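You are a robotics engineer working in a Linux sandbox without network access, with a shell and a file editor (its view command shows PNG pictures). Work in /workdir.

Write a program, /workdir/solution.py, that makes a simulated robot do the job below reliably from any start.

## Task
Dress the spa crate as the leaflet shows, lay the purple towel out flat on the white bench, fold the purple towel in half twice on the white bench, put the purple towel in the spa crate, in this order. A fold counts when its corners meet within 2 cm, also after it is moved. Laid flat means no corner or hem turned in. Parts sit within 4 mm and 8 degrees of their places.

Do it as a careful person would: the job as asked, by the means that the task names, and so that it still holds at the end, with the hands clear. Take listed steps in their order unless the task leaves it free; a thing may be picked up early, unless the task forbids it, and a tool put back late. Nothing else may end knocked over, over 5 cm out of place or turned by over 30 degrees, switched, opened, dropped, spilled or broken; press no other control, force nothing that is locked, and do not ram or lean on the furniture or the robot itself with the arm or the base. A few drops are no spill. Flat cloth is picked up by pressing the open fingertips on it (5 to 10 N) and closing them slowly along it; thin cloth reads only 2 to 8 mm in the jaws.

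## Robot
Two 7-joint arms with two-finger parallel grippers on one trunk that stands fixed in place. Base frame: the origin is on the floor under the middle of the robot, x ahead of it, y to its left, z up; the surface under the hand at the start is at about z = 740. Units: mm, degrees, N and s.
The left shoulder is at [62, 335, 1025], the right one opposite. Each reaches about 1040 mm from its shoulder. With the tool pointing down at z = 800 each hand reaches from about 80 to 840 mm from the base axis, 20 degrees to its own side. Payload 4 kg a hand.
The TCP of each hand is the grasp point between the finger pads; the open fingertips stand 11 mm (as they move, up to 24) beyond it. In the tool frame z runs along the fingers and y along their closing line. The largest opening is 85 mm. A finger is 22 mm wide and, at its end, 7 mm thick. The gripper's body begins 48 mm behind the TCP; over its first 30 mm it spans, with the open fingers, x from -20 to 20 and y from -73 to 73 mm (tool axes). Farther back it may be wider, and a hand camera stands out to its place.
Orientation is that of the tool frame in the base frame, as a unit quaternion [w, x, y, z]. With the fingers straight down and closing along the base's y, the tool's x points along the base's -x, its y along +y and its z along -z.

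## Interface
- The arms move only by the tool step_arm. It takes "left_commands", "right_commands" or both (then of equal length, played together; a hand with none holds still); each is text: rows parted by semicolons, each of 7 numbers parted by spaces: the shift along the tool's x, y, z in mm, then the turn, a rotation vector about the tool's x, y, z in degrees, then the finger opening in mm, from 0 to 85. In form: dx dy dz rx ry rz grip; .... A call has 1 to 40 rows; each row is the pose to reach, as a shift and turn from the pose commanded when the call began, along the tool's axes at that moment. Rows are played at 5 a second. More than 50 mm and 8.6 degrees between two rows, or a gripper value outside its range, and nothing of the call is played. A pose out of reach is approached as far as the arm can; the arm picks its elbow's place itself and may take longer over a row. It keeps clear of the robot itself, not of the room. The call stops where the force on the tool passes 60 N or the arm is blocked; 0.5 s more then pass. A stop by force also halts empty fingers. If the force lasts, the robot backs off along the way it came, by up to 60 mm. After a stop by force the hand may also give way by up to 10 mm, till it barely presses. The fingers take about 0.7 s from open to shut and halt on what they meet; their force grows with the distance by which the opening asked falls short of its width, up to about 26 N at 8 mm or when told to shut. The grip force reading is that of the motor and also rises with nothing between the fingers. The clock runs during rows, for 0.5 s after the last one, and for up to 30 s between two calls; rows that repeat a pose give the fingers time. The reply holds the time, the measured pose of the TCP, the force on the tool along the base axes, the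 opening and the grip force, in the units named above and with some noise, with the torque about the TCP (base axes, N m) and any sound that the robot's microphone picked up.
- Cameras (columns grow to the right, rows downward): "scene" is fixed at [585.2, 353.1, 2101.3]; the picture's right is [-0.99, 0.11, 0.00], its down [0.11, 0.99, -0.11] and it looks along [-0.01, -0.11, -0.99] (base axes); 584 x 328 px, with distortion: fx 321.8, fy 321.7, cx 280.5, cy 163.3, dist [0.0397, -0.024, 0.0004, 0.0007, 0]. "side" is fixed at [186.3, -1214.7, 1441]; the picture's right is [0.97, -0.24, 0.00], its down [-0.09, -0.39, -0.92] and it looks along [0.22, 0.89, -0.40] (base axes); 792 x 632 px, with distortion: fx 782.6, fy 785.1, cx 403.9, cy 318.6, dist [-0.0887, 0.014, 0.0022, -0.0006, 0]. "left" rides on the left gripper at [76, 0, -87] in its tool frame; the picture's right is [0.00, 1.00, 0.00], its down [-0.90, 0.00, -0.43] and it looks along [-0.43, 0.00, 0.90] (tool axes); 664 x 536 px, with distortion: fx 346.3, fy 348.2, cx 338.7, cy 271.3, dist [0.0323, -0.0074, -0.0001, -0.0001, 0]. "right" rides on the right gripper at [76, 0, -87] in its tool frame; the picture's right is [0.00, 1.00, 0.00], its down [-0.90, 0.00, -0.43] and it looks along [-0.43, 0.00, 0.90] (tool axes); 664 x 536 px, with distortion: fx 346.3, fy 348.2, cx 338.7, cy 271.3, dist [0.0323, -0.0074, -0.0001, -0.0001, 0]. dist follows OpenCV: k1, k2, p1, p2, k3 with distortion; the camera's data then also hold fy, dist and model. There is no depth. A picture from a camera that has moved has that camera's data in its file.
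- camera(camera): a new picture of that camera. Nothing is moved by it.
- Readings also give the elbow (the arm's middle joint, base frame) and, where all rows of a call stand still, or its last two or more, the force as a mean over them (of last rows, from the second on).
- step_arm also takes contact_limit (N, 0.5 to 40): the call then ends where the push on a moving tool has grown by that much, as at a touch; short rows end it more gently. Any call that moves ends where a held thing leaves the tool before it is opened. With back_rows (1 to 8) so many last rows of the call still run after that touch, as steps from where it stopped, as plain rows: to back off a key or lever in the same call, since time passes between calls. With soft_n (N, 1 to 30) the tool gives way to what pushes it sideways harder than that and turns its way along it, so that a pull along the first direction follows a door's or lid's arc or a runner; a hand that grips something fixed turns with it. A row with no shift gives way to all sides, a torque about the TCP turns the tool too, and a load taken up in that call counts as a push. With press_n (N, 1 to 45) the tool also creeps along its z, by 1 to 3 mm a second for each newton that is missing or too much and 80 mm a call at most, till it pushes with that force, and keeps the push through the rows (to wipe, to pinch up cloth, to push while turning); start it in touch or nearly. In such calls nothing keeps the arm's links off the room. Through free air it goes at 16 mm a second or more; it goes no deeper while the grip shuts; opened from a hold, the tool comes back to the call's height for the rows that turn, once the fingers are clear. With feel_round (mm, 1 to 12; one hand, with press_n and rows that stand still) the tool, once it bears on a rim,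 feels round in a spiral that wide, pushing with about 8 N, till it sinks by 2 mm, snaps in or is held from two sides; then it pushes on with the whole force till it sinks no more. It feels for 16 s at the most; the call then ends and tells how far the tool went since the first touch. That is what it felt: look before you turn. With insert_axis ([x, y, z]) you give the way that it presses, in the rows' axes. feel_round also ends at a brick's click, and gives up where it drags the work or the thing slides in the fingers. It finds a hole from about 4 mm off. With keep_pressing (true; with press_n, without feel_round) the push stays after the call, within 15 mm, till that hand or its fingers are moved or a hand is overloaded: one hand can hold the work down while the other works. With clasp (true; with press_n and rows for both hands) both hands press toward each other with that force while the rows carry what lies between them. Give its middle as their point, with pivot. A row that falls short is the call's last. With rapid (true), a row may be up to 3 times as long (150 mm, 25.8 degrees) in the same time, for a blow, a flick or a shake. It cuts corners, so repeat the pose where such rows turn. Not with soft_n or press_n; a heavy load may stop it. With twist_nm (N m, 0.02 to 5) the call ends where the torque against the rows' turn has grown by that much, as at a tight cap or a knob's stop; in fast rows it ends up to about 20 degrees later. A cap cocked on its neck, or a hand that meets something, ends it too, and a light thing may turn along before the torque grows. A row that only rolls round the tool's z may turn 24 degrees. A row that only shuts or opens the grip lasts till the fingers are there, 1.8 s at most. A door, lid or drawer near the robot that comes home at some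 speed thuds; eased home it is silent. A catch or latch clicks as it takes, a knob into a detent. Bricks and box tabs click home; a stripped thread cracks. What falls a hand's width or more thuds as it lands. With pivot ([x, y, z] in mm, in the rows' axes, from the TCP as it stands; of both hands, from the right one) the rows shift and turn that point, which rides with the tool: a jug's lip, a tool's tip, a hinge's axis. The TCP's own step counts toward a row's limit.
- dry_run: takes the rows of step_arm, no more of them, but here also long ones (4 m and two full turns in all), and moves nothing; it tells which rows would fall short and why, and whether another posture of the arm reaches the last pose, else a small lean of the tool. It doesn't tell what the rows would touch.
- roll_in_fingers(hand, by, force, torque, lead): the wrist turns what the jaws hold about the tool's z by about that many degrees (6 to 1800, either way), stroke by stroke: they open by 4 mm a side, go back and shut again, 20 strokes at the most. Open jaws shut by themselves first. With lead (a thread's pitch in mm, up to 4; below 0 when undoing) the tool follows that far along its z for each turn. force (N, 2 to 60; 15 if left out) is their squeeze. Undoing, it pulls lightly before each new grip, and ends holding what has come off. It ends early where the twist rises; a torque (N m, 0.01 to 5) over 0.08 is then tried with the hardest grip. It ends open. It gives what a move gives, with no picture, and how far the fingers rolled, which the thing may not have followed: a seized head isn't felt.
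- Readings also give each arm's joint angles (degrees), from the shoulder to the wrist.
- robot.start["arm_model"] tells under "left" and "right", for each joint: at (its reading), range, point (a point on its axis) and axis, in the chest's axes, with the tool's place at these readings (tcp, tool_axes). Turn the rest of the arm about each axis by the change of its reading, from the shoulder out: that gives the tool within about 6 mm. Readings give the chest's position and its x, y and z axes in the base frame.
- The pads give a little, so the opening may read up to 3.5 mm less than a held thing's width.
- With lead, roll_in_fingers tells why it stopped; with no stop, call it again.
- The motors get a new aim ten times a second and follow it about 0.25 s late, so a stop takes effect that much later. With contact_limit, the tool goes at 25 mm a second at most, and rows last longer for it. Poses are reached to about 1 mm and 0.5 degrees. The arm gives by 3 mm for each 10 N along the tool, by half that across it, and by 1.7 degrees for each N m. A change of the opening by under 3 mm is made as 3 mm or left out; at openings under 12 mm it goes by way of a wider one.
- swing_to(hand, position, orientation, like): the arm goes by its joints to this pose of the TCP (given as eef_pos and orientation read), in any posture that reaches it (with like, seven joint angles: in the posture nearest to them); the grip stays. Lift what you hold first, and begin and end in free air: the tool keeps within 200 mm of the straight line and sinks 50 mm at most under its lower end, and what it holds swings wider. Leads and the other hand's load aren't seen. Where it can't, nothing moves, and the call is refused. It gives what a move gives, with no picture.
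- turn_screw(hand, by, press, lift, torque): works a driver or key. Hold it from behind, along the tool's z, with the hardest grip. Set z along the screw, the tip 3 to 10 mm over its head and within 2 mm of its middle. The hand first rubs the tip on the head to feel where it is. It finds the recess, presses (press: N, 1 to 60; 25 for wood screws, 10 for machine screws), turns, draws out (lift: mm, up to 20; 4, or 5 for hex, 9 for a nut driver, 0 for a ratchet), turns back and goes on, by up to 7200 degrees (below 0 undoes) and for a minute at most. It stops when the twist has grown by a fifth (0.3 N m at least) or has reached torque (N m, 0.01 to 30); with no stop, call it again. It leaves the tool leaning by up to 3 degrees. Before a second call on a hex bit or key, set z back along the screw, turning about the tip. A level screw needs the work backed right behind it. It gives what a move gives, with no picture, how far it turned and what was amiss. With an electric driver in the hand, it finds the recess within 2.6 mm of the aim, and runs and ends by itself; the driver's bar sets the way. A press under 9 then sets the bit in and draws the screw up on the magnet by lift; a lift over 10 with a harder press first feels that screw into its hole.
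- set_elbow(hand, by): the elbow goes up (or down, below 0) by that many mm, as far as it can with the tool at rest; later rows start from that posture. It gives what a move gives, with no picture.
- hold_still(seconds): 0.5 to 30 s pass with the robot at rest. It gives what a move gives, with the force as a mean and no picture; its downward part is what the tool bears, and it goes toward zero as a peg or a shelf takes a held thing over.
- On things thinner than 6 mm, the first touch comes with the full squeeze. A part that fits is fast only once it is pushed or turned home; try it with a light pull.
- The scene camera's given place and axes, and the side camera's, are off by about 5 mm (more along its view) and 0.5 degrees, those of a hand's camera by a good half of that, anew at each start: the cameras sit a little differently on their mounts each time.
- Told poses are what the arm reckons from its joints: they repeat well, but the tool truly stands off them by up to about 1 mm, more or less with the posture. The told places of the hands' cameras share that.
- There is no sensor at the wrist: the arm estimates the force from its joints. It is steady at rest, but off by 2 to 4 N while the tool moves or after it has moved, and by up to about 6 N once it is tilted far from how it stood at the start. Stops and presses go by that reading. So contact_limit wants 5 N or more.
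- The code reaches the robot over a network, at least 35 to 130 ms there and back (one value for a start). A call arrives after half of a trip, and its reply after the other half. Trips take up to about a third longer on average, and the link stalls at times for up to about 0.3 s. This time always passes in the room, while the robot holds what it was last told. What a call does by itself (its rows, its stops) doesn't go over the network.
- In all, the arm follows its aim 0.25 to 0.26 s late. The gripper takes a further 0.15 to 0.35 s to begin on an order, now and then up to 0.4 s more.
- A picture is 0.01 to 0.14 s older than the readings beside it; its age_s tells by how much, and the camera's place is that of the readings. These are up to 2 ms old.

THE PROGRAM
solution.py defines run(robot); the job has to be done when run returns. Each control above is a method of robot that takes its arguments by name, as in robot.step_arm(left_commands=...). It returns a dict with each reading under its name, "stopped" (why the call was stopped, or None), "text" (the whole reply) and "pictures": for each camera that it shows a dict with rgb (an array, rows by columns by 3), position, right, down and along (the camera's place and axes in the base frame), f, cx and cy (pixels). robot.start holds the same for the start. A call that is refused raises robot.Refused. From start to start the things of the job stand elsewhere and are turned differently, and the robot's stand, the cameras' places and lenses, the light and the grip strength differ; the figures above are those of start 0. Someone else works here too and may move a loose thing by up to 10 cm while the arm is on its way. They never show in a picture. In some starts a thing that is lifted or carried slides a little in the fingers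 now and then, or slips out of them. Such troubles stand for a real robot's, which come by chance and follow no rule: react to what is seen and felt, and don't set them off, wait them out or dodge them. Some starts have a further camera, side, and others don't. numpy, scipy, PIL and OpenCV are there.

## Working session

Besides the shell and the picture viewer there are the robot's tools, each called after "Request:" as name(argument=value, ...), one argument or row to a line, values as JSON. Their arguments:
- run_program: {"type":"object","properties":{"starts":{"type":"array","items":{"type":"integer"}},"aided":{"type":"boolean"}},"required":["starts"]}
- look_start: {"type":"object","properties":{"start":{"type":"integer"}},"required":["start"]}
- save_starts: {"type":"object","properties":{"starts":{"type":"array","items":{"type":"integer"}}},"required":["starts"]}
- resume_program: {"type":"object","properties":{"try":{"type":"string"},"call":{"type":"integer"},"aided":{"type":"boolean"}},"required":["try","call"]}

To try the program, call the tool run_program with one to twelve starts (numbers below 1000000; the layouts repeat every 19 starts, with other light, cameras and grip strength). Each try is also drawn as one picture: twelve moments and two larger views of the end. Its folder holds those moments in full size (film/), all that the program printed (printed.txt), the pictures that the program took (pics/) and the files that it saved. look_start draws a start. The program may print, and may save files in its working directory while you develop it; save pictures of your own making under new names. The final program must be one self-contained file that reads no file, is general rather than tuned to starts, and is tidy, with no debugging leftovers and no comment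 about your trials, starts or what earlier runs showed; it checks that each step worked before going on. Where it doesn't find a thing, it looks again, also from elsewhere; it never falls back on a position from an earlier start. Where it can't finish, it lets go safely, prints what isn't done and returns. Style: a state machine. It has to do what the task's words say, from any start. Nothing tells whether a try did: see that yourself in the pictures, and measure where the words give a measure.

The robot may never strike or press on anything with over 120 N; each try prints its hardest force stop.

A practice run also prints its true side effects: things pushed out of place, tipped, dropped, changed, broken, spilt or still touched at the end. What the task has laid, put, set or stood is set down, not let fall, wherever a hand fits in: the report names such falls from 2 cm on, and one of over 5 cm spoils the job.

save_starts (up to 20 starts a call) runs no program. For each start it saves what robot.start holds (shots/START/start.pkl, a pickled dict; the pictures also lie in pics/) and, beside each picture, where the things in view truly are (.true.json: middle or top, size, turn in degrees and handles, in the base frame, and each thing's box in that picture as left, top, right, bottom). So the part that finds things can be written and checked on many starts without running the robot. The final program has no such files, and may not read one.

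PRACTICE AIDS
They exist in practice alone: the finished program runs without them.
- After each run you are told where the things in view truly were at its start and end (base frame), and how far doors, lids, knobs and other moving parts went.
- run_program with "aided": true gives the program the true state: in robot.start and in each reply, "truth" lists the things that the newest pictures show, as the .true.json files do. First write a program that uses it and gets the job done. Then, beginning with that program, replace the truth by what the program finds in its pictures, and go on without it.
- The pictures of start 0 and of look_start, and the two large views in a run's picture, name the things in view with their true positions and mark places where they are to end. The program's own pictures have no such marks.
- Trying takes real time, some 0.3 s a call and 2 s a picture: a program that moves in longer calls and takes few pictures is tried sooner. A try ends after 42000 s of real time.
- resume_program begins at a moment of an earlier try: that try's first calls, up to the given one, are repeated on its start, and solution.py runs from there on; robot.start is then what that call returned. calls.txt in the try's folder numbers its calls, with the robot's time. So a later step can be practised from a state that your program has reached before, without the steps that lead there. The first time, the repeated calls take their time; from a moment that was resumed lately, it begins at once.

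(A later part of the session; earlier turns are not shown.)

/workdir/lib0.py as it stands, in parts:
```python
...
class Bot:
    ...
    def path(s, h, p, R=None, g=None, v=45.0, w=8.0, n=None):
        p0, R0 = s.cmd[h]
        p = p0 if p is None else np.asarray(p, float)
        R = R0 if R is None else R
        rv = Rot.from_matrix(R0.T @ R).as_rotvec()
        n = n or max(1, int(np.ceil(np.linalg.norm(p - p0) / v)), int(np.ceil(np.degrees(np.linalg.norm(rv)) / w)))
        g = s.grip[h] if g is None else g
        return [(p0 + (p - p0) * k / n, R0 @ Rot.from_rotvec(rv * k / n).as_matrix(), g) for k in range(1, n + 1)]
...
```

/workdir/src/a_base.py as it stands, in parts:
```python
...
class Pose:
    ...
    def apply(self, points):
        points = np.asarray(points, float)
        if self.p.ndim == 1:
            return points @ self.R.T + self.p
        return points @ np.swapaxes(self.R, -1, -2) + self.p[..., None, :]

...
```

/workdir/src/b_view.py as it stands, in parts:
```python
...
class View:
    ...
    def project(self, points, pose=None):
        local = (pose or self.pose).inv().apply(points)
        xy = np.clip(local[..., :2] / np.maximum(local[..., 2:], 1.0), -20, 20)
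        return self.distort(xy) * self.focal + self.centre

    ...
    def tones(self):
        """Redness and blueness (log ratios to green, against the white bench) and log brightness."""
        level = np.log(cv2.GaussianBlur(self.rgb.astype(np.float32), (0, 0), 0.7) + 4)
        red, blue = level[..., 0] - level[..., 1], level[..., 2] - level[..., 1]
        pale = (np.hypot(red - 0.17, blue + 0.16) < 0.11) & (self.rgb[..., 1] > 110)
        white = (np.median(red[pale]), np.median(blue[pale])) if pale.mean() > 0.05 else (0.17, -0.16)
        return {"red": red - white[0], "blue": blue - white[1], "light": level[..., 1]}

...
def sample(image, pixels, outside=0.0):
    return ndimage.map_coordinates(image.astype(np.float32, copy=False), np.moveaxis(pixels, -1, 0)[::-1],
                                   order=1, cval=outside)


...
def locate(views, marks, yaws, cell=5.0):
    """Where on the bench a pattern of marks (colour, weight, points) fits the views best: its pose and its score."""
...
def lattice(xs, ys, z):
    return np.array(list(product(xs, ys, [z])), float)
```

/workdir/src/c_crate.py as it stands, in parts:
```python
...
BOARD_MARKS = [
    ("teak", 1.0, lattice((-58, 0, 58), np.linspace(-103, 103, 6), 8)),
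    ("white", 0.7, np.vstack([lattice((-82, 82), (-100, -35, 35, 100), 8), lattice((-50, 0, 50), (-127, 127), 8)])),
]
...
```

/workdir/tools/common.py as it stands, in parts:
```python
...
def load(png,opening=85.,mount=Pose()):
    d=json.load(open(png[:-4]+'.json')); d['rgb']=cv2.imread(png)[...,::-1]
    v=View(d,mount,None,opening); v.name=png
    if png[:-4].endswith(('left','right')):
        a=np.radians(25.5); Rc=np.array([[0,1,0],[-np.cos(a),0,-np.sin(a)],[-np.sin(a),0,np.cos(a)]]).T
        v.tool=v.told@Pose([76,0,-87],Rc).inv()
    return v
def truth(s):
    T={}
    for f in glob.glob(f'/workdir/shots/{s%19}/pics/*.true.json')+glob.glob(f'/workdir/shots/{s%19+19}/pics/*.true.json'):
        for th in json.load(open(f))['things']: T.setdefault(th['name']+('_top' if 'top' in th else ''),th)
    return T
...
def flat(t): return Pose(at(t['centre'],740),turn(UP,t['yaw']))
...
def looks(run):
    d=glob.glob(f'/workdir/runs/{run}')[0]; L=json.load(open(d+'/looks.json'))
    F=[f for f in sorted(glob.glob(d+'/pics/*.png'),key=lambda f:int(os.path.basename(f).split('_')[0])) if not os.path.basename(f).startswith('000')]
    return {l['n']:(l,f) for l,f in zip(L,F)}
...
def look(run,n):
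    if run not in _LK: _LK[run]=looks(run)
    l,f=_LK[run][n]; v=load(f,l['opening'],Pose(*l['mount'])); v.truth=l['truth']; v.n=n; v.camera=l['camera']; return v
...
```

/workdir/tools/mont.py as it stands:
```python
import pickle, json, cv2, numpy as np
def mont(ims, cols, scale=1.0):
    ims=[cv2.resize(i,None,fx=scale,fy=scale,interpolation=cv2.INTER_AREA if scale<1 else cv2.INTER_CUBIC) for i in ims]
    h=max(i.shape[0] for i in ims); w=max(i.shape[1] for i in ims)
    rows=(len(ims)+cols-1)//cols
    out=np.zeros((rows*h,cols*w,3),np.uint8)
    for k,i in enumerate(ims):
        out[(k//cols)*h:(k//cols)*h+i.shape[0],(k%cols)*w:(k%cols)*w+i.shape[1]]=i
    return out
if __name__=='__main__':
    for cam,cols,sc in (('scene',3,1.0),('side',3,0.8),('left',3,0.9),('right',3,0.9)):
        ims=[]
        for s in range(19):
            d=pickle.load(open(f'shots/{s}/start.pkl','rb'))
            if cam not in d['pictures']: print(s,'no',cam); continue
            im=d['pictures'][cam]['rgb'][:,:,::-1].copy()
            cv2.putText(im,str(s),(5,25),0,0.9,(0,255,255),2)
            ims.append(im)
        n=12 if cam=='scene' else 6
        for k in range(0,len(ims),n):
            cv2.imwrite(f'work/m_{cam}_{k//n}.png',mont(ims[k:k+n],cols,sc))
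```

```bash
cd /workdir; cat tools/common.py tools/lk.py; cat old/exp0.py; cat old/src0/x_cl.py; ls old old/src0 tools work runs | head -200
```

```text
import pickle, json, glob, sys, os, time
sys.path.insert(0,'/workdir/tools')
from mont import mont
for _f in sorted(glob.glob('/workdir/src/[a-w]_*.py')):
    exec(compile(open(_f).read(), _f, 'exec'))
def load(png,opening=85.,mount=Pose()):
    d=json.load(open(png[:-4]+'.json')); d['rgb']=cv2.imread(png)[...,::-1]
    v=View(d,mount,None,opening); v.name=png
    if png[:-4].endswith(('left','right')):
        a=np.radians(25.5); Rc=np.array([[0,1,0],[-np.cos(a),0,-np.sin(a)],[-np.sin(a),0,np.cos(a)]]).T
        v.tool=v.told@Pose([76,0,-87],Rc).inv()
    return v
def truth(s):
    T={}
    for f in glob.glob(f'/workdir/shots/{s%19}/pics/*.true.json')+glob.glob(f'/workdir/shots/{s%19+19}/pics/*.true.json'):
        for th in json.load(open(f))['things']: T.setdefault(th['name']+('_top' if 'top' in th else ''),th)
    return T
def body(t):
    x = heading(t['yaw']); a = np.radians(t['tilt'])
    z = np.cos(a) * UP + np.sin(a) * heading(t['yaw'] - 90)
    return Pose(t['centre'], np.stack([x, np.cross(z, x), z], -1))
def flat(t): return Pose(at(t['centre'],740),turn(UP,t['yaw']))
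def bgr(v): return v.rgb[...,::-1].copy()
np.set_printoptions(suppress=True,linewidth=170,precision=2)

if os.path.exists('/workdir/work/a.png'): os.remove('/workdir/work/a.png')

def looks(run):
    d=glob.glob(f'/workdir/runs/{run}')[0]; L=json.load(open(d+'/looks.json'))
    F=[f for f in sorted(glob.glob(d+'/pics/*.png'),key=lambda f:int(os.path.basename(f).split('_')[0])) if not os.path.basename(f).startswith('000')]
    return {l['n']:(l,f) for l,f in zip(L,F)}
_LK={}
def look(run,n):
    if run not in _LK: _LK[run]=looks(run)
    l,f=_LK[run][n]; v=load(f,l['opening'],Pose(*l['mount'])); v.truth=l['truth']; v.n=n; v.camera=l['camera']; return v
def label(im,text):
    cv2.putText(im,text,(5,22),0,0.7,(0,255,255),2); return im
#!/usr/bin/env python3
"""lk.py cols scale run:n,n,n ..."""
exec(open('/workdir/tools/common.py').read())
ims=[]
for a in sys.argv[3:]:
    run,ns=a.split(':')
    for n in ns.split(','):
        v=look(run,int(n)); ims.append(label(bgr(v),run.split('start')[1]+' #'+n))
cv2.imwrite('/workdir/work/a.png',mont(ims,int(sys.argv[1]),float(sys.argv[2])))

def tilted(side, lean, toward):
    return turn(np.cross(heading(toward), UP), lean) @ tool_axes(side)
def tip_pose(p, Rm, w=0):
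    """tips at p (lowest edge)"""
    return Pose(np.asarray(p, float) + [0, 0, 11 * abs(Rm[2, 0])] - tip_reach(w) * Rm[:, 2], Rm)
def corners(rig): return np.array(truth_of(rig, 'purple towel')['own_corners'])
def tw(rig, tag):
    t = truth_of(rig, 'purple towel'); log('   towel', tag, np.array(t['own_corners']).astype(int).tolist(), t['lies_open'], t['top_z'])
def pinch2(rig, plan, depth=2.5, height=880):
    rig.play({h: rig.route(h, P.moved([0, 0, 30]), height, grip=w) for h, (P, w) in plan.items()})
    if rig.fell_short:
        for h, (P, w) in plan.items(): go(rig, h, P.moved([0, 0, 30]), height, grip=w)
    rig.play({h: rig.track(h, [P.moved([0, 0, 10]), P.moved([0, 0, 3 - depth])], step=7) + [(P.moved([0, 0, 3 - depth]), w)] * 2 for h, (P, w) in plan.items()})
    brief(rig, 'pressed', *plan)
    rows = {}
    for h, (P, w) in plan.items():
        here = rig.pose(h)
        rows[h] = [(here.moved(-(tip_reach(g) - tip_reach(w)) * P.R[:, 2] + [0, 0, 0.05 * k]), g) for k, g in enumerate([*np.arange(w - 7, 13.9, -7), 0, 0, 0])]
    rig.play(rows)
    brief(rig, 'shut', *plan)
def both(rig, paths, step=25):
    """paths: hand -> list of poses (same count); synchronised"""
    rows = {h: [] for h in paths}; last = {h: rig.pose(h) for h in paths}
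    for k in range(len(next(iter(paths.values())))):
        cnt = max(len(rig.track(h, [paths[h][k]], step=step, start=last[h])) for h in paths)
        for h in paths:
            rows[h] += [(between(last[h], paths[h][k], i / cnt), rig.grip[h]) for i in range(1, cnt + 1)]; last[h] = paths[h][k]
    for h in paths:
        e = min(rig.arms[h].ease(p) for p, g in rows[h])
        if e < 8: log('  low ease', h, e)
    s = rig.play(rows)
    if s: log('  STOP', s, rig.reading['text'][-200:].replace('\n', '|'))
    return s
def stretch(rig, u, near, far):
    for k in range(12):
        d = norm(rig.pose(L).p + 20 * rig.pose(L).R[:, 2] - rig.pose(R).p - 20 * rig.pose(R).R[:, 2])
        pull = (rig.force(R) - rig.force(L)) @ u / 2
        log('  span %.0f pull %.1f' % (d, pull), rig.opening(L), rig.opening(R))
        if k == 0: zero = pull
        if pull - zero > 3 or d > far: break
        rig.play({L: rig.track(L, [rig.pose(L).moved(u * 8)], step=10) * 3})
def cloth_test(rig, n, var):
    HOME_R = Pose([400, -60, 1050], tool_axes(45, 10))
    canon(rig, L, VIEW); canon(rig, R, HOME_R)
    m = ortho(rig, rig.look(L), '0'); tw(rig, 'start')
    k = corners(rig); d = bisector(m, k[2])
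    pinch2(rig, {L: (pinch_pose(rig, L, k[2] + 12 * d, d, 42), 42)}); rig.look(L)
    rig.shift(L, [0, 0, 60], step=20)
    rig.travel(L, tip_pose([390, 440, 1280], tilted(-30, 45, 15)), 0, step=35); brief(rig, 'hang', L); rig.look('side'); tw(rig, 'hang')
    both(rig, {L: [tip_pose([385, 425, 1225], tilted(-35, 40, 15)), tip_pose([440, 480, 1205], tilted(-35, 35, 25)), tip_pose([620, 650, 980], tilted(-45, 15, 30))]}, step=30)
    brief(rig, 'kite', L)
    RV = view_pose([420, 440, 740], 330, 55, 40)
    go(rig, R, RV, 1000); m = ortho(rig, rig.look(R), '1'); tw(rig, 'kite')
    k = corners(rig); d = bisector(m, k[0])
    pinch2(rig, {R: (pinch_pose(rig, R, k[0] + 24 * d, np.cross(UP, d), 35), 35)}); rig.look(R)
    rig.shift(R, [0, 0, 50], step=20); brief(rig, 'up', R)
    u, w = heading(45.), heading(-45.)
    B = np.array([520., 368, 740]); C = B - 145 * u
    def pair(c, span, lr, ll): return {R: [tip_pose(c, tilted(45, lr, 60))], L: [tip_pose(c + span * u, tilted(-45, ll, 30))]}
    both(rig, pair(C + 10 * w + 275 * UP, 430, 35, 25)); rig.look('side'); tw(rig, 'tri')
    stretch(rig, u, 430, 485); rig.look('side'); tw(rig, 'taut')
    span = norm(rig.pose(L).p + 24 * rig.pose(L).R[:, 2] - rig.pose(R).p - 24 * rig.pose(R).R[:, 2]) - 6
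    legs = [pair(C + 10 * w + 215 * UP, span, 35, 25), pair(C - 40 * w + 190 * UP, span, 35, 25), pair(C - 195 * w + 25 * UP, span, 22, 20)]
    both(rig, {h: [g[h][0] for g in legs] for h in HANDS}); brief(rig, 'M', L, R)
    rig.set_grip(R, 40); rig.shift(R, [0, 0, 60])
    RV = view_pose([480, 480, 740], 380, 55, 45)
    go(rig, R, RV, 900); m = ortho(rig, rig.look(R), '2'); tw(rig, 'M')
    k = corners(rig); d = bisector(m, k[1]); c = heading(150.)
    pinch2(rig, {R: (pinch_pose(rig, R, k[1] + 14 * d, c, 42), 42)}); rig.look(R)
    both(rig, {R: [rig.pose(R).moved([0, 0, 50])], L: [rig.pose(L).moved([0, -10, 50])]}); brief(rig, 'up', R, L)
    u = heading(90.); y0 = 350
    def edge(x, z, span, lr, toward=75): return {R: [tip_pose([x, y0, z], tilted(90, lr, toward))], L: [tip_pose([x, y0 + span, z], tilted(-60 if var else -90, 15, 80))]}
    both(rig, edge(520, 1050, 350, 40, 65)); rig.look('side'); tw(rig, 'sheet')
    stretch(rig, u, 350, 405); rig.look('side'); tw(rig, 'taut')
    span = norm(rig.pose(L).p + 24 * rig.pose(L).R[:, 2] - rig.pose(R).p - 24 * rig.pose(R).R[:, 2]) - 4
    legs = [edge(555, 1030, span, 42, 62), edge(550, 1000, span, 40, 62), edge(500, 975, span, 38, 70), edge(285, 760, span, 15, 90), edge(250, 744, span, 15, 90)]
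    both(rig, {h: [g[h][0] for g in legs] for h in HANDS}); brief(rig, 'laid', L, R); rig.look(L); rig.look(R)
    def release(hs, out):
        rig.play({h: [(rig.pose(h), 30)] for h in hs})
        rig.play({h: rig.track(h, [rig.pose(h).moved(out + [0, 0, 4]), rig.pose(h).moved(out + [0, 0, 80])], step=20) for h in hs})
    release(HANDS, np.array([-20., 0, 0]) * var)
    def survey(tag):
        if rig.pose(R).p[1] > 100: go(rig, R, HOME_R, 950)
        go(rig, L, Pose([360, 520, 1130], tool_axes(0, 10)), 900, grip=85)
        m = ortho(rig, rig.look(L), tag); tw(rig, tag); return corners(rig)
    k = survey('3flat')
    if truth_of(rig, 'purple towel')['lies_open'] < 0.85: return
    # first fold: the near edge (2, 1) goes onto the far edge (3, 0)
    a = unit(at(k[0] + k[3] - k[1] - k[2], 0)); b = unit(at(k[2] + k[3] - k[1] - k[0], 0)); s = bearing(b)
    inset = 8 if var else 22
    pr, pl = at(k[1] + inset * a + 22 * b, 740), at(k[2] + inset * a - 22 * b, 740)
    qr, ql = at(k[0] - 12 * a + 22 * b, 740), at(k[3] - 12 * a - 22 * b, 740)
    RL = tool_axes(s + 180, -12)
    pinch2(rig, {R: (tip_pose(pr, tool_axes(s, 15), 35), 35), L: (tip_pose(pl, RL, 35), 35)}); rig.look(L); rig.look(R)
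    path = [(0.05, 25), (0.5, 125), (0.9, 45), (1.0, 9)]
    both(rig, {R: [tip_pose(pr + f * (qr - pr) + z * UP, tool_axes(s, 15 + 18 * min(1, 1.5 * f))) for f, z in path], L: [tip_pose(pl + f * (ql - pl) + z * UP, RL) for f, z in path]}, step=20)
    brief(rig, 'folded', L, R); rig.look(L); rig.look(R); tw(rig, 'held')
    release(HANDS, 15 * a)
    k = survey('4fold')
    if max(norm(k[0] - k[1]), norm(k[2] - k[3])) > 45: return
    b = unit(at(k[2] + k[3] - k[1] - k[0], 0)); a = np.cross(b, UP)
    p = at((k[0] + k[1]) / 2 - 62 * a + inset * b, 740); q = at((k[2] + k[3]) / 2 - 62 * a - 12 * b, 740)
    RL = tool_axes(bearing(a))
    pinch2(rig, {L: (tip_pose(p, RL, 42), 42)}); rig.look(L)
    path = [(0.03, 25, 0), (0.5, 195, 0), (0.9, 60, 25), (1.0, 18, 30)]
    both(rig, {L: [tip_pose(p + f * (q - p) + z * UP, tilted(bearing(a), l, 90)) for f, z, l in path]}, step=20)
    brief(rig, 'folded', L); rig.look(L); tw(rig, 'held')
    release([L], 0 * b)
    survey('5fold')
def run(robot):
    rig = DRig(robot)
    n = layout_of(rig)
    rig.move(R, rig.pose(R).at_height(1150), Pose([450, -230, 1150], rig.pose(R).R)) if rig.pose(R).p[1] < -350 else None
    if n in (9, 11, 14, 1): bow_test(rig, n)
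    else: cloth_test(rig, n, n % 2)

L, R = 'left', 'right'
G = Grid((150, 150), (850, 850), 1.0)
def ortho(rig, v, name):
    im = G.draw(v, v.rgb, 743.)[..., ::-1].copy()
    t = truth_of(rig, 'purple towel')
    if t:
        for n, c in enumerate(t['own_corners']):
            i = G.index(c).astype(int)
            cv2.circle(im, (int(i[1]), int(i[0])), 3, (0, 255, 0), 1); cv2.putText(im, '%d z%d' % (n, c[2] - 740), (int(i[1]) + 4, int(i[0])), 0, 0.5, (0, 255, 0), 1)
    cv2.imwrite('o_%s.png' % name, im[::1, ::1])
    return G.draw(v, purple(v).astype(np.float32), 743.) > 0.5
def bisector(mask, c):
    near = mask & (norm(G.xy - c[:2]) < 35)
    return unit(at(G.xy[near].mean(0) - c[:2], 0)) if near.sum() > 20 else np.array([1., 0, 0])
def canon(rig, hand, pose):
    q = rig.arms[hand].solve(pose)[0]
    rig.note(rig.robot.swing_to(hand=hand, position=pose.p.tolist(), orientation=quaternion(pose.R), like=q.tolist()))
def pinch_pose(rig, hand, p, closing, w):
    """tool with y along closing, least lean"""
    best = None
    for side in (bearing(closing) + 90, bearing(closing) - 90):
        for lean in range(-15, 51, 5):
            Rm = tool_axes(side, lean)
            P = Pose(at(p, 740 + 11 * abs(np.sin(np.radians(lean)))) - tip_reach(w) * Rm[:, 2], Rm)
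            e = min(rig.arms[hand].ease(P), rig.arms[hand].ease(P.moved([0, 0, 100])))
            sc = min(e, 12) * 10 - abs(lean) - 0.02 * abs(rig.arms[hand].solve(P)[0][6])
            if best is None or sc > best[0]: best = (sc, P, side, lean, e)
    log('pinch pose', hand, p.round(), best[2:])
    return best[1]
def pinch(rig, plan, depth):
    """plan: hand -> (pose with the tips on the bench, opening)"""
    rig.play({h: rig.route(h, P.moved([0, 0, 25]), 880, grip=w) for h, (P, w) in plan.items()})
    rig.play({h: rig.track(h, [P.moved([0, 0, 8]), P.moved([0, 0, 3 - depth])], step=6) + [(P.moved([0, 0, 3 - depth]), w)] for h, (P, w) in plan.items()})
    for h in plan: rig.say('pressed', h)
    rows = {}
    for h, (P, w) in plan.items():
        here = rig.pose(h)
        rows[h] = [(here.moved(-(tip_reach(g) - tip_reach(w)) * P.R[:, 2] + [0, 0, 0.05 * k]), g) for k, g in enumerate(np.linspace(w, 0, 7)[1:])]
        rows[h] += rows[h][-1:]
    rig.play(rows)
    for h in plan: rig.say('shut', h)
VIEW = Pose([440, 500, 1150], tool_axes(20, 15))
PARK = Pose([330, -60, 1050], tool_axes(45, 10))

CAM = np.array([76., 0, -87])
def view_pose(target, dist, side, lean, off=9.5):
    Rm = tool_axes(side, lean)
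    return Pose(np.asarray(target, float) - Rm @ (CAM + dist * np.array([-np.sin(np.radians(off)), 0, np.cos(np.radians(off))])), Rm)
def best_view(rig, hand, target, dist, side, leans=range(0, 50, 5)):
    c = [(min(rig.arms[hand].ease(view_pose(target, dist, side, l)), 18) * 10 - abs(l), l) for l in leans]
    l = max(c)[1]
    P = view_pose(target, dist, side, l)
    return P, rig.arms[hand].ease(P)
def body(t):
    x = heading(t['yaw']); a = np.radians(t['tilt'])
    z = np.cos(a) * UP + np.sin(a) * heading(t['yaw'] - 90)
    return Pose(t['centre'], np.stack([x, np.cross(z, x), z], -1))
def go(rig, hand, P, h, **k):
    s = rig.travel(hand, P, h, **k)
    if s == 'out of reach':
        log('  short', hand, P.p.round(), rig.arms[hand].ease(P), rig.joints(hand).round(), rig.swivel(hand))
        try: canon(rig, hand, P.at_height(max(h, P.p[2]))); s = rig.travel(hand, P, h, **k)
        except rig.robot.Refused as e: log('refused', e)
    if s: log('  stopped', s)
    return s
old:
exp0.py
src0

old/src0:
a_base.py
b_rig.py
c_see.py
x_bow.py
x_cl.py
x_dbg.py
x_ids.py

runs:
002_start3
003_start0
004_start0
004_start1
004_start2
004_start3
005_start0
005_start10
005_start13
005_start15
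005_start3
005_start5
005_start6
005_start8
007_start11
007_start14
007_start3
007_start5
008_start0
008_start11
008_start14
009_start0
009_start1
009_start11
009_start13
009_start14
009_start15
009_start3
009_start6
009_start8
009_start9
010_start0
010_start1
010_start2
010_start3
010_start4
010_start5
011_start10
011_start11
011_start12
011_start13
011_start15
011_start16
011_start18
011_start4
011_start6
011_start7
011_start8
011_start9

tools:
common.py
crops.py
lk.py
mont.py
ov.py
pm.py
t_col.py
t_ik.py

work:
a.png
b.png
bowviews.pkl
bowvox.pkl
hull.npy
hull.txt
m1.py
m2.py
m3.py
m4.py
m5.py
m6.py
m7.py
m_left_0.png
m_left_1.png
m_left_2.png
m_left_3.png
m_right_0.png
m_right_1.png
m_right_2.png
m_right_3.png
m_scene_0.png
m_scene_1.png
m_side_0.png
m_side_1.png
m_side_2.png
m_side_3.png
r0.png
r1.png
r2.png
t1.py
t10.py
t11.py
t12.py
t13.py
t14.py
t15.py
t16.py
t2.py
t3.py
t4.py
t5.py
t6.py
t7.py
t8.py
t9.py
```

```bash
cd /workdir; ls runs/009_start13 runs/009_start13/pics runs/009_start13/film; cat runs/009_start13/log.txt | cut -c1-220; cat tools/mont.py; python3 -c "
import json
for t in json.load(open('shots/0/pics/000_scene.true.json'))['things']:
    if 'towel' in t['name']: print(t)
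"
```

```text
runs/009_start13:
calls.txt
film
film.png
log.txt
o_0.png
o_1.png
o_2.png
o_3flat.png
o_4fold.png
o_5fold.png
pics
printed.txt
solution.py

runs/009_start13/film:
00_0s.png
01_21s.png
02_32s.png
03_46s.png
04_57s.png
05_68s.png
06_85s.png
07_96s.png
08_110s.png
09_126s.png
10_142s.png
11_163s.png

runs/009_start13/pics:
000_left.json
000_left.png
000_right.json
000_right.png
000_scene.json
000_scene.png
000_side.json
000_side.png
006_left.json
006_left.png
011_left.json
011_left.png
015_side.json
015_side.png
019_right.json
019_right.png
025_right.json
025_right.png
028_side.json
028_side.png
038_side.json
038_side.png
044_right.json
044_right.png
050_right.json
050_right.png
053_side.json
053_side.png
062_side.json
062_side.png
065_left.json
065_left.png
066_right.json
066_right.png
072_left.json
072_left.png
078_left.json
078_left.png
079_right.json
079_right.png
081_left.json
081_left.png
082_right.json
082_right.png
089_left.json
089_left.png
093_left.json
093_left.png
096_left.json
096_left.png
100_left.json
100_left.png
   towel start [[538, 374, 746], [651, 383, 744], [772, 407, 747], [551, 434, 776]] 0.28 803.0
pinch pose left [762. 414. 747.] (np.float64(54.06060065753064), 10, np.float64(19.271287197824904))
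pressed t27 l [760.9 411.1 766.6] F [0.4 1.  2.7] open 42.0 0.0   
shut t30 l [760.  410.7 767.7] F [1.1 2.1 0.9] open 2.9 23.8   
hang t36 l [ 373.1  433.4 1302. ] F [ 1.6 -1.2 -1.5] open 2.5 24.0   
   towel hang [[402, 432, 785], [354, 470, 893], [386, 438, 1288], [417, 410, 1028]] 0.11 1288.0
kite t40 l [ 615.8  648.5 1004.3] F [ 0.  -0.1 -1. ] open 2.5 23.5   
   towel kite [[429, 488, 747], [501, 442, 743], [619, 652, 985], [560, 609, 753]] 0.31 985.0
pinch pose right [442. 508. 747.] (np.float64(57.67654167142456), 45, np.float64(15.819784618055849))
pressed t48 r [432.7 495.1 765.5] F [1.9 0.8 0.8] open 35.5 0.3   
shut t51 r [433.2 493.7 766.3] F [ 3.1  0.7 -0.1] open 4.4 23.4   
up t52 r [432.6 493.6 815.3] F [ 3.8 -1.  -5.7] open 4.4 24.4   
   towel tri [[420, 250, 1029], [525, 309, 784], [726, 561, 1020], [573, 419, 913]] 0.3 1029.0
  span 429 pull 1.7 2.5 4.4
  span 438 pull 2.7 2.5 4.4
  span 446 pull 1.6 2.5 4.4
  span 453 pull 1.5 2.5 4.4
  span 461 pull 1.6 2.5 4.4
  span 469 pull 1.8 2.5 4.4
  span 477 pull 1.7 2.5 4.4
  span 485 pull 1.7 2.5 4.4
   towel taut [[420, 250, 1029], [535, 351, 804], [765, 601, 1021], [620, 439, 901]] 0.25 1029.0
M t68 l [613.2 737.5 788.8] F [0.6 3.3 0.1] open 2.5 24.1   
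M t68 r [274.8 396.2 792. ] F [ 2.7  1.4 -3.5] open 4.4 23.5   
   towel M [[257, 407, 752], [524, 366, 743], [618, 742, 769], [549, 530, 749]] 0.58 769.0
pinch pose right [515. 377. 743.] (np.float64(60.0), 30, np.float64(19.61704224327002))
pressed t77 r [509.8 369.  769. ] F [ 2.7 -0.7  1.5] open 40.9 0.1   
shut t85 r [508.3 368.9 770.8] F [1.1 2.3 1.4] open 5.5 4.2   
up t86 r [508.9 367.6 816.8] F [ 2.6  1.6 -4.7] open 5.1 4.2   
up t86 l [612.5 728.3 837.8] F [ 1.1  0.2 -2.3] open 2.5 24.1   
   towel sheet [[487, 290, 810], [523, 348, 1049], [519, 699, 1058], [532, 490, 994]] 0.19 1062.0
  span 350 pull 0.3 2.5 5.1
  span 357 pull 0.1 2.5 5.1
  span 366 pull 1.5 2.5 5.1
  span 373 pull 0.9 2.5 5.1
  span 381 pull 1.4 2.5 5.1
  span 388 pull 2.2 2.5 5.1
  span 394 pull 4.3 2.5 5.1
   towel taut [[523, 338, 804], [522, 350, 1049], [520, 745, 1056], [455, 737, 805]] 0.12 1064.0
laid t102 l [249.7 734.1 773.5] F [ 5.5 -2.1  6.6] open 2.5 23.3   
laid t102 r [252.8 344.7 774.1] F [5.8 3.2 3.1] open 4.4 23.7   
   towel 3flat [[491, 351, 743], [217, 344, 753], [184, 741, 743], [455, 767, 743]] 0.99 753.0
pressed t119 r [224.1 361.2 769.2] F [1.7 0.4 0.7] open 35.1 0.7   
pressed t119 l [194.7 714.7 767.4] F [-0.2  1.8  3.9] open 35.5 0.0   
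shut t126 r [223.8 360.6 769.3] F [1.8 2.5 1.1] open 5.1 4.2   
shut t126 l [195.6 715.1 768.4] F [1.4 1.3 3.3] open 2.9 23.9   
folded t131 l [444.5 739.  772.7] F [-1.9  0.1  0.8] open 2.9 23.3   
folded t131 r [477.8 359.4 773.8] F [ 0.3  3.7 -1.3] open 4.4 3.2   
   towel held [[486, 352, 742], [477, 352, 762], [444, 763, 749], [444, 767, 743]] 0.5 765.0
   towel 4fold [[486, 352, 743], [492, 356, 750], [453, 766, 751], [444, 764, 743]] 0.51 763.0
pressed t146 l [426.2 356.8 766.6] F [-1.2  1.  10.5] open 43.1 1.4   
shut t149 l [427.4 358.  769.3] F [0.7 4.2 8.5] open 11.6 22.9   
folded t156 l [390.7 732.9 779.3] F [ 0.3 -4.4 10.3] open 6.5 18.8   
   towel held [[439, 726, 767], [442, 731, 787], [456, 772, 752], [448, 769, 743]] 0.25 792.0
   towel 5fold [[441, 781, 763], [446, 793, 744], [455, 770, 749], [446, 767, 743]] 0.27 781.0
import pickle, json, cv2, numpy as np
def mont(ims, cols, scale=1.0):
    ims=[cv2.resize(i,None,fx=scale,fy=scale,interpolation=cv2.INTER_AREA if scale<1 else cv2.INTER_CUBIC) for i in ims]
    h=max(i.shape[0] for i in ims); w=max(i.shape[1] for i in ims)
    rows=(len(ims)+cols-1)//cols
    out=np.zeros((rows*h,cols*w,3),np.uint8)
    for k,i in enumerate(ims):
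        out[(k//cols)*h:(k//cols)*h+i.shape[0],(k%cols)*w:(k%cols)*w+i.shape[1]]=i
    return out
if __name__=='__main__':
    for cam,cols,sc in (('scene',3,1.0),('side',3,0.8),('left',3,0.9),('right',3,0.9)):
        ims=[]
        for s in range(19):
            d=pickle.load(open(f'shots/{s}/start.pkl','rb'))
            if cam not in d['pictures']: print(s,'no',cam); continue
            im=d['pictures'][cam]['rgb'][:,:,::-1].copy()
            cv2.putText(im,str(s),(5,25),0,0.9,(0,255,255),2)
            ims.append(im)
        n=12 if cam=='scene' else 6
        for k in range(0,len(ims),n):
            cv2.imwrite(f'work/m_{cam}_{k//n}.png',mont(ims[k:k+n],cols,sc))
{'name': 'purple towel', 'centre': [573.0, 425.0, 761.0], 'corners': [[703.0, 408.0, 743.0], [512.0, 520.0, 755.0], [469.0, 380.0, 745.0], [685.0, 324.0, 746.0]], 'top_z': 805.0, 'own_corners': [[469.0, 380.0, 745.0], [573.0, 347.0, 745.0], [685.0, 324.0, 746.0], [488.0, 408.0, 794.0]], 'lies_open': 0.28, 'box': [251, 192, 306, 235]}
```

Request:
look_start(
  start=13,
)

```text
time: 0.0
left_eef_pos: [466.2, 279.2, 1057.4]
left_orientation: [0.0, 0.0, 1.0, 0.0]
left_force: [0.0, 0.0, 0.0]
left_moment: [0.0, 0.0, 0.0]
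left_opening: 85.1
left_gripper_force: 0.0
left_joint angles: [-35.8, 26.0, -65.3, 86.7, 23.7, 82.4, 149.7]
left_elbow: [199.9, 442.1, 1405.9]
right_eef_pos: [465.2, -575.6, 1068.3]
right_orientation: [0.001, -0.001, 1.0, -0.001]
right_force: [0.0, 0.0, 0.0]
right_moment: [0.0, 0.0, 0.0]
right_opening: 85.1
right_gripper_force: 0.1
right_joint angles: [-16.5, 23.0, 23.4, 74.8, -9.0, 83.9, -140.7]
right_elbow: [217.9, -383.0, 1411.0]
chest position: [0.1, -0.1, 1024.9]
chest axes: [[1.0, -0.0002, 0.0], [0.0002, 1.0, 0.0], [0.0, 0.0, 1.0]]
pictures: runs/012_start13/pics/000_scene.png, runs/012_start13/pics/000_right.png, runs/012_start13/pics/000_left.png, runs/012_start13/pics/000_side.png
```

```bash
cd /workdir; python3 - <<'E'
exec(open('tools/common.py').read())
ims=[cv2.imread('runs/009_start13/o_%s.png'%n) for n in ('0','1','2','3flat','4fold','5fold')]
cv2.imwrite('work/a.png',mont(ims,3,0.8))
E
```

```text
(no output)
```

View /workdir/work/a.png

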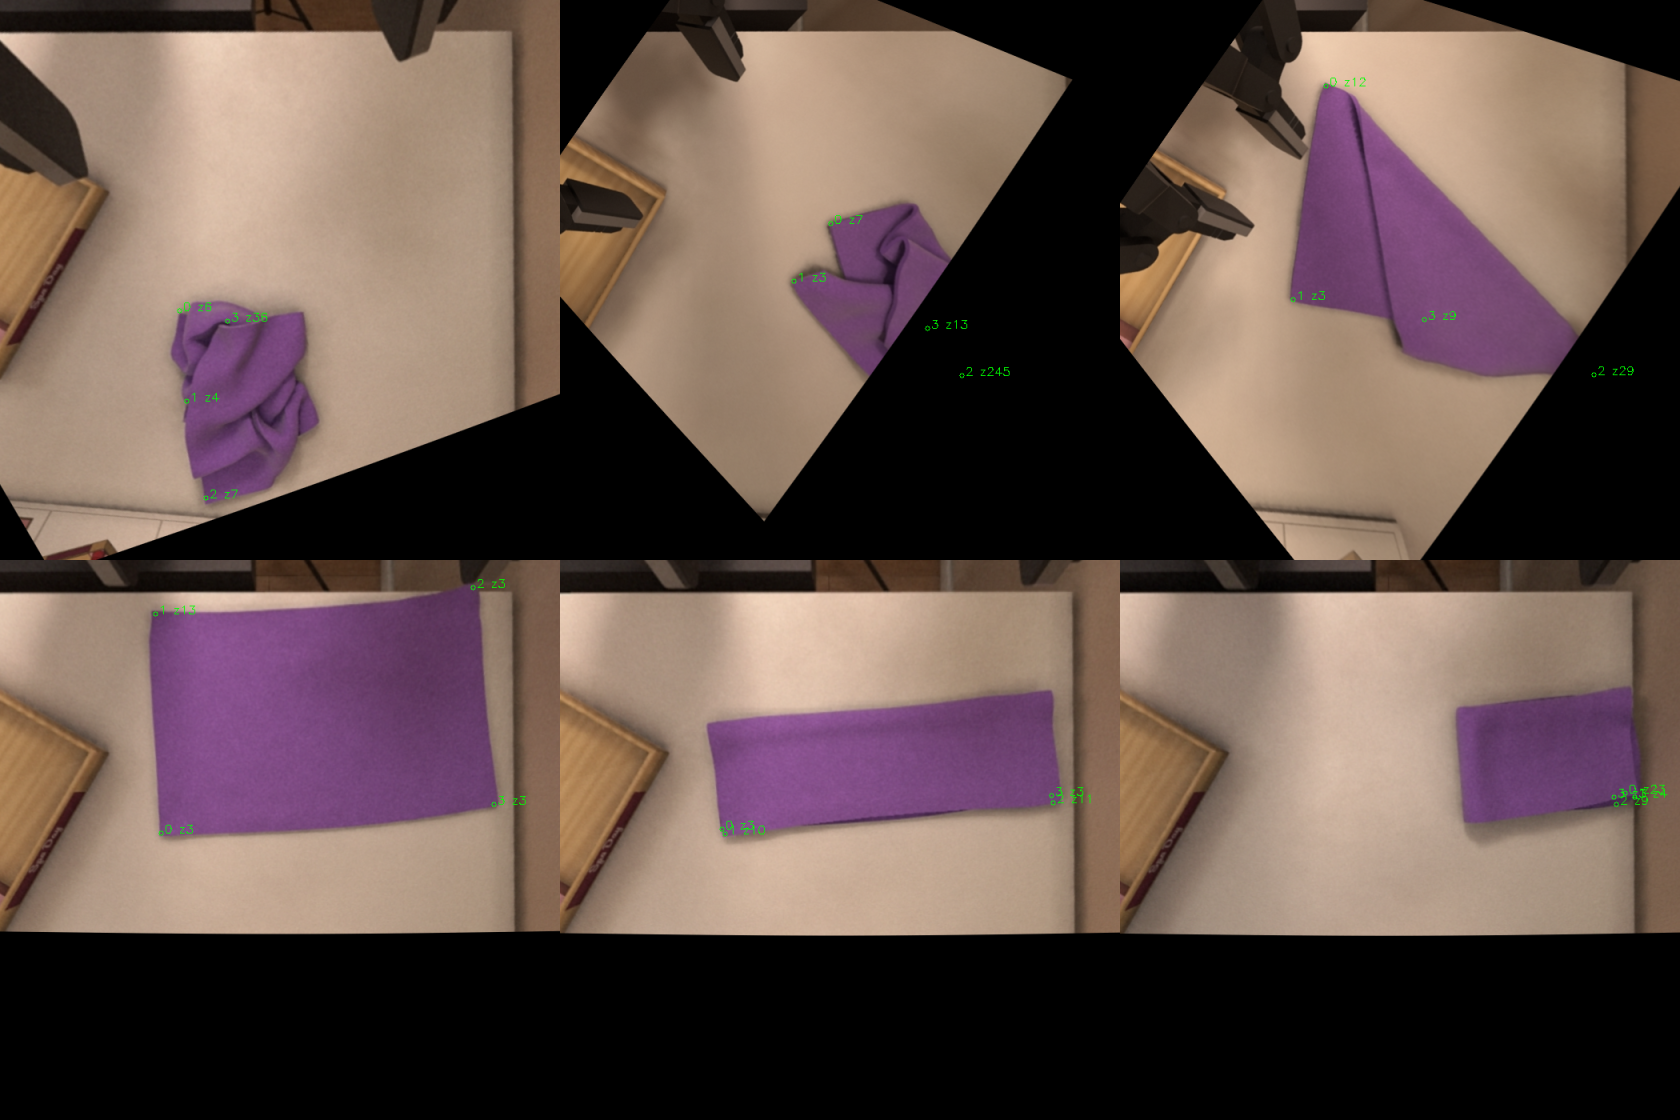

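View /workdir/runs/012_start13/pics/000_side.png

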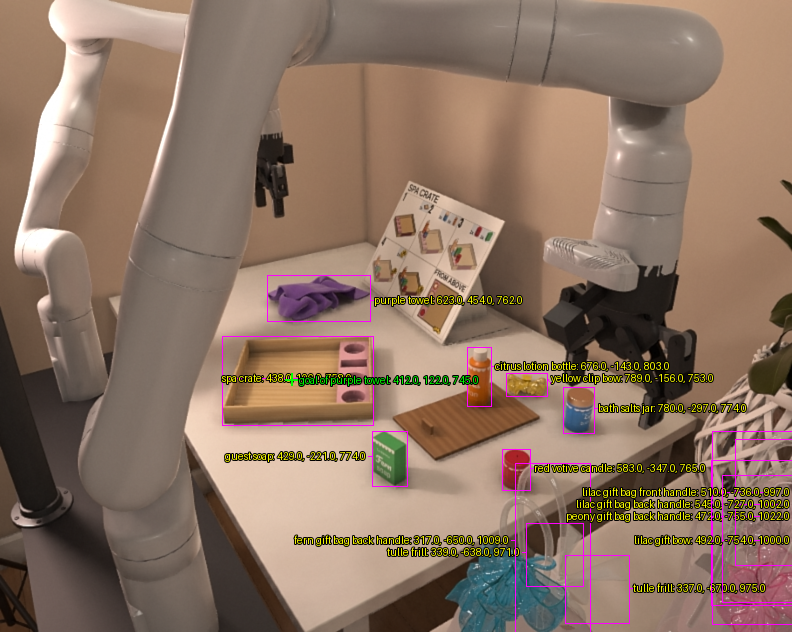

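```bash
cd /workdir; cat > work/t17.py <<'E'
exec(open('/workdir/tools/common.py').read())
for run in sorted(glob.glob('runs/011_start*'))+sorted(glob.glob('runs/010_start*')):
    r=os.path.basename(run); L=looks(r); ns=sorted(L)[:11]
    vs=[look(r,n) for n in ns]
    T=vs[-1].truth
    b=[t for k,t in T.items() if 'board' in k]
    views=vs[:1]+vs[3:]
    board,score=locate(views,BOARD_MARKS,np.arange(-180.0,0,3))
    tt=truth(int(r.split('start')[1]))
    bb=[t for k,t in tt.items() if 'board' in k and 'centre' in t]
    print(r,[v.camera[0] for v in vs],board.p,round(float(board.yaw)),round(float(score),2),[(t['name'],t['centre'],t['yaw']) for t in (b or bb)])
E
python3 work/t17.py
```

```text
011_start10 ['s', 'l', 'r', 'l', 'l', 'l', 'r', 'r', 'r', 'r', 'r'] [ 580. -180.  740.] -87 1.02 [('spa goods board', [583.0, -180.0, 753.0], -90.0)]
011_start11 ['s', 'l', 'r', 'l', 'l', 'l', 'r', 'r', 'r', 'r', 'r'] [ 570. -175.  740.] -99 1.17 [('spa goods board', [578.0, -179.0, 753.0], -93.0)]
011_start12 ['s', 'l', 'r', 'l', 'l', 'l', 'r', 'r', 'r', 'r', 'r'] [ 505. -190.  740.] -69 1.13 [('spa goods board', [504.0, -195.0, 753.0], -71.0)]
011_start13 ['s', 'l', 'r', 'l', 'l', 'l', 'r', 'r', 'r', 'r', 'r'] [ 630. -170.  740.] -93 1.55 [('spa goods board', [628.0, -170.0, 753.0], -93.0)]
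011_start15 ['s', 'l', 'r', 'l', 'l', 'l', 'r', 'r', 'r', 'r', 'r'] [ 595. -155.  740.] -96 1.06 [('spa goods board', [601.0, -163.0, 753.0], -93.0)]
011_start16 ['s', 'l', 'r', 'l', 'l', 'l', 'r', 'r', 'r', 'r', 'r'] [ 515. -145.  740.] -78 1.21 [('spa goods board', [519.0, -147.0, 753.0], -77.0)]
011_start18 ['s', 'l', 'r', 'l', 'l', 'l', 'r', 'r', 'r', 'r', 'r'] [ 475. -120.  740.] -84 0.97 [('spa goods board', [477.0, -121.0, 753.0], -83.0)]
011_start4 ['s', 'l', 'r', 'l', 'l', 'l', 'r', 'r', 'r', 'r', 'r'] [ 640. -185.  740.] -93 1.57 [('spa goods board', [638.0, -187.0, 753.0], -91.0)]
011_start6 ['s', 'l', 'r', 'l', 'l', 'l', 'r', 'r', 'r', 'r', 'r'] [ 655. -160.  740.] -87 1.46 [('spa goods board', [662.0, -163.0, 753.0], -87.0)]
011_start7 ['s', 'l', 'r', 'l', 'l', 'l', 'r', 'r', 'r', 'r', 'r'] [ 540. -195.  740.] -87 1.02 [('spa goods board', [541.0, -202.0, 753.0], -84.0)]
011_start8 ['s', 'l', 'r', 'l', 'l', 'l', 'r', 'r', 'r', 'r', 'r'] [ 580. -200.  740.] -102 1.34 [('spa goods board', [583.0, -204.0, 753.0], -99.0)]
011_start9 ['s', 'l', 'r', 'l', 'l', 'l', 'r', 'r', 'r', 'r', 'r'] [ 585. -160.  740.] -93 1.1 [('spa goods board', [588.0, -163.0, 753.0], -91.0)]
010_start0 ['s', 'l', 'r', 'l', 's', 'l', 's', 'l', 's', 'r', 's'] [ 645. -190.  740.] -93 0.82 [('spa goods board', [635.0, -180.0, 753.0], -94.0)]
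010_start1 ['s', 'l', 'r', 'l', 's', 'l', 's', 'l', 's', 'r', 's'] [ 605. -165.  740.] -102 0.79 [('spa goods board', [553.0, -172.0, 753.0], -94.0)]
010_start2 ['s', 'l', 'r', 'l', 's', 'l', 's', 'l', 's', 'r', 's'] [ 710. -290.  740.] -42 0.78 [('spa goods board', [522.0, -184.0, 753.0], -89.0)]
010_start3 ['s', 'l', 'r', 'l', 's', 'l', 's', 'l', 's', 'r', 's'] [ 840. -190.  740.] -111 0.81 [('spa goods board', [492.0, -172.0, 753.0], -80.0)]
010_start4 ['s', 'l', 'r', 'l', 's', 'l', 's', 'l', 's', 'r', 's'] [ 645. -190.  740.] -93 1.41 [('spa goods board', [638.0, -187.0, 753.0], -91.0)]
010_start5 ['s', 'l', 'r', 'l', 's', 'l', 's', 'l', 's', 'r', 's'] [ 575. -175.  740.] -93 0.91 [('spa goods board', [574.0, -174.0, 753.0], -90.0)]
```

```bash
cd /workdir; cat > work/t18.py <<'E'
exec(open('/workdir/tools/common.py').read())
for run in sorted(glob.glob('runs/011_start*')):
    r=os.path.basename(run); L=looks(r); ns=sorted(L)[:11]
    vs=[look(r,n) for n in ns]
    T=vs[-1].truth
    B=flat(T['spa goods board']); C=flat(T['spa crate'])
    out=[]
    for v in (vs[0],vs[-1],vs[-2]):
        px=v.project(B.apply(lattice(np.linspace(-60,60,7),np.linspace(-105,105,9),8)))
        r_,b_=sample(v.tones['red'],px,np.nan),sample(v.tones['blue'],px,np.nan)
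        px=v.project(C.apply(lattice(np.linspace(-50,110,7),np.linspace(-105,105,9),5)))
        r2,b2=sample(v.tones['red'],px,np.nan),sample(v.tones['blue'],px,np.nan)
        out.append('%s board %.2f %.2f crate %.2f %.2f'%(v.camera[0],np.nanmedian(r_),np.nanmedian(b_),np.nanmedian(r2),np.nanmedian(b2)))
    print(r,out)
E
python3 work/t18.py 2>&1 | grep -v -i warn
```

```text
011_start10 ['s board 0.23 -0.28 crate 0.13 -0.28', 'r board 0.27 -0.33 crate 0.13 -0.30', 'r board 0.24 -0.28 crate 0.14 -0.30']
011_start11 ['s board 0.23 -0.27 crate 0.13 -0.25', 'r board 0.27 -0.35 crate 0.15 -0.31', 'r board 0.26 -0.30 crate 0.15 -0.31']
011_start12 ['s board 0.25 -0.30 crate 0.12 -0.26', 'r board 0.24 -0.29 crate 0.14 -0.30', 'r board 0.27 -0.36 crate 0.13 -0.29']
011_start13 ['s board 0.24 -0.27 crate 0.11 -0.23', 'r board 0.27 -0.32 crate 0.14 -0.29', 'r board 0.28 -0.36 crate 0.13 -0.28']
011_start15 ['s board 0.24 -0.31 crate 0.14 -0.27', 'r board 0.25 -0.33 crate 0.15 -0.31', 'r board 0.26 -0.38 crate 0.14 -0.29']
011_start16 ['s board 0.26 -0.32 crate 0.13 -0.28', 'r board 0.26 -0.31 crate 0.14 -0.30', 'r board 0.28 -0.35 crate 0.13 -0.30']
011_start18 ['s board 0.26 -0.31 crate 0.14 -0.26', 'r board 0.25 -0.32 crate 0.15 -0.30', 'r board 0.24 -0.29 crate 0.15 -0.29']
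011_start4 ['s board 0.26 -0.31 crate 0.12 -0.26', 'r board 0.28 -0.34 crate 0.14 -0.30', 'r board 0.29 -0.38 crate 0.12 -0.28']
011_start6 ['s board 0.19 -0.19 crate 0.09 -0.21', 'r board 0.28 -0.35 crate 0.13 -0.30', 'r board 0.27 -0.32 crate 0.14 -0.29']
011_start7 ['s board 0.23 -0.30 crate 0.13 -0.27', 'r board 0.22 -0.26 crate 0.14 -0.30', 'r board 0.26 -0.35 crate 0.13 -0.30']
011_start8 ['s board 0.25 -0.32 crate 0.11 -0.24', 'r board 0.26 -0.32 crate 0.14 -0.30', 'r board 0.28 -0.38 crate 0.12 -0.29']
011_start9 ['s board 0.23 -0.28 crate 0.13 -0.25', 'r board 0.26 -0.35 crate 0.14 -0.30', 'r board 0.25 -0.33 crate 0.14 -0.30']
```

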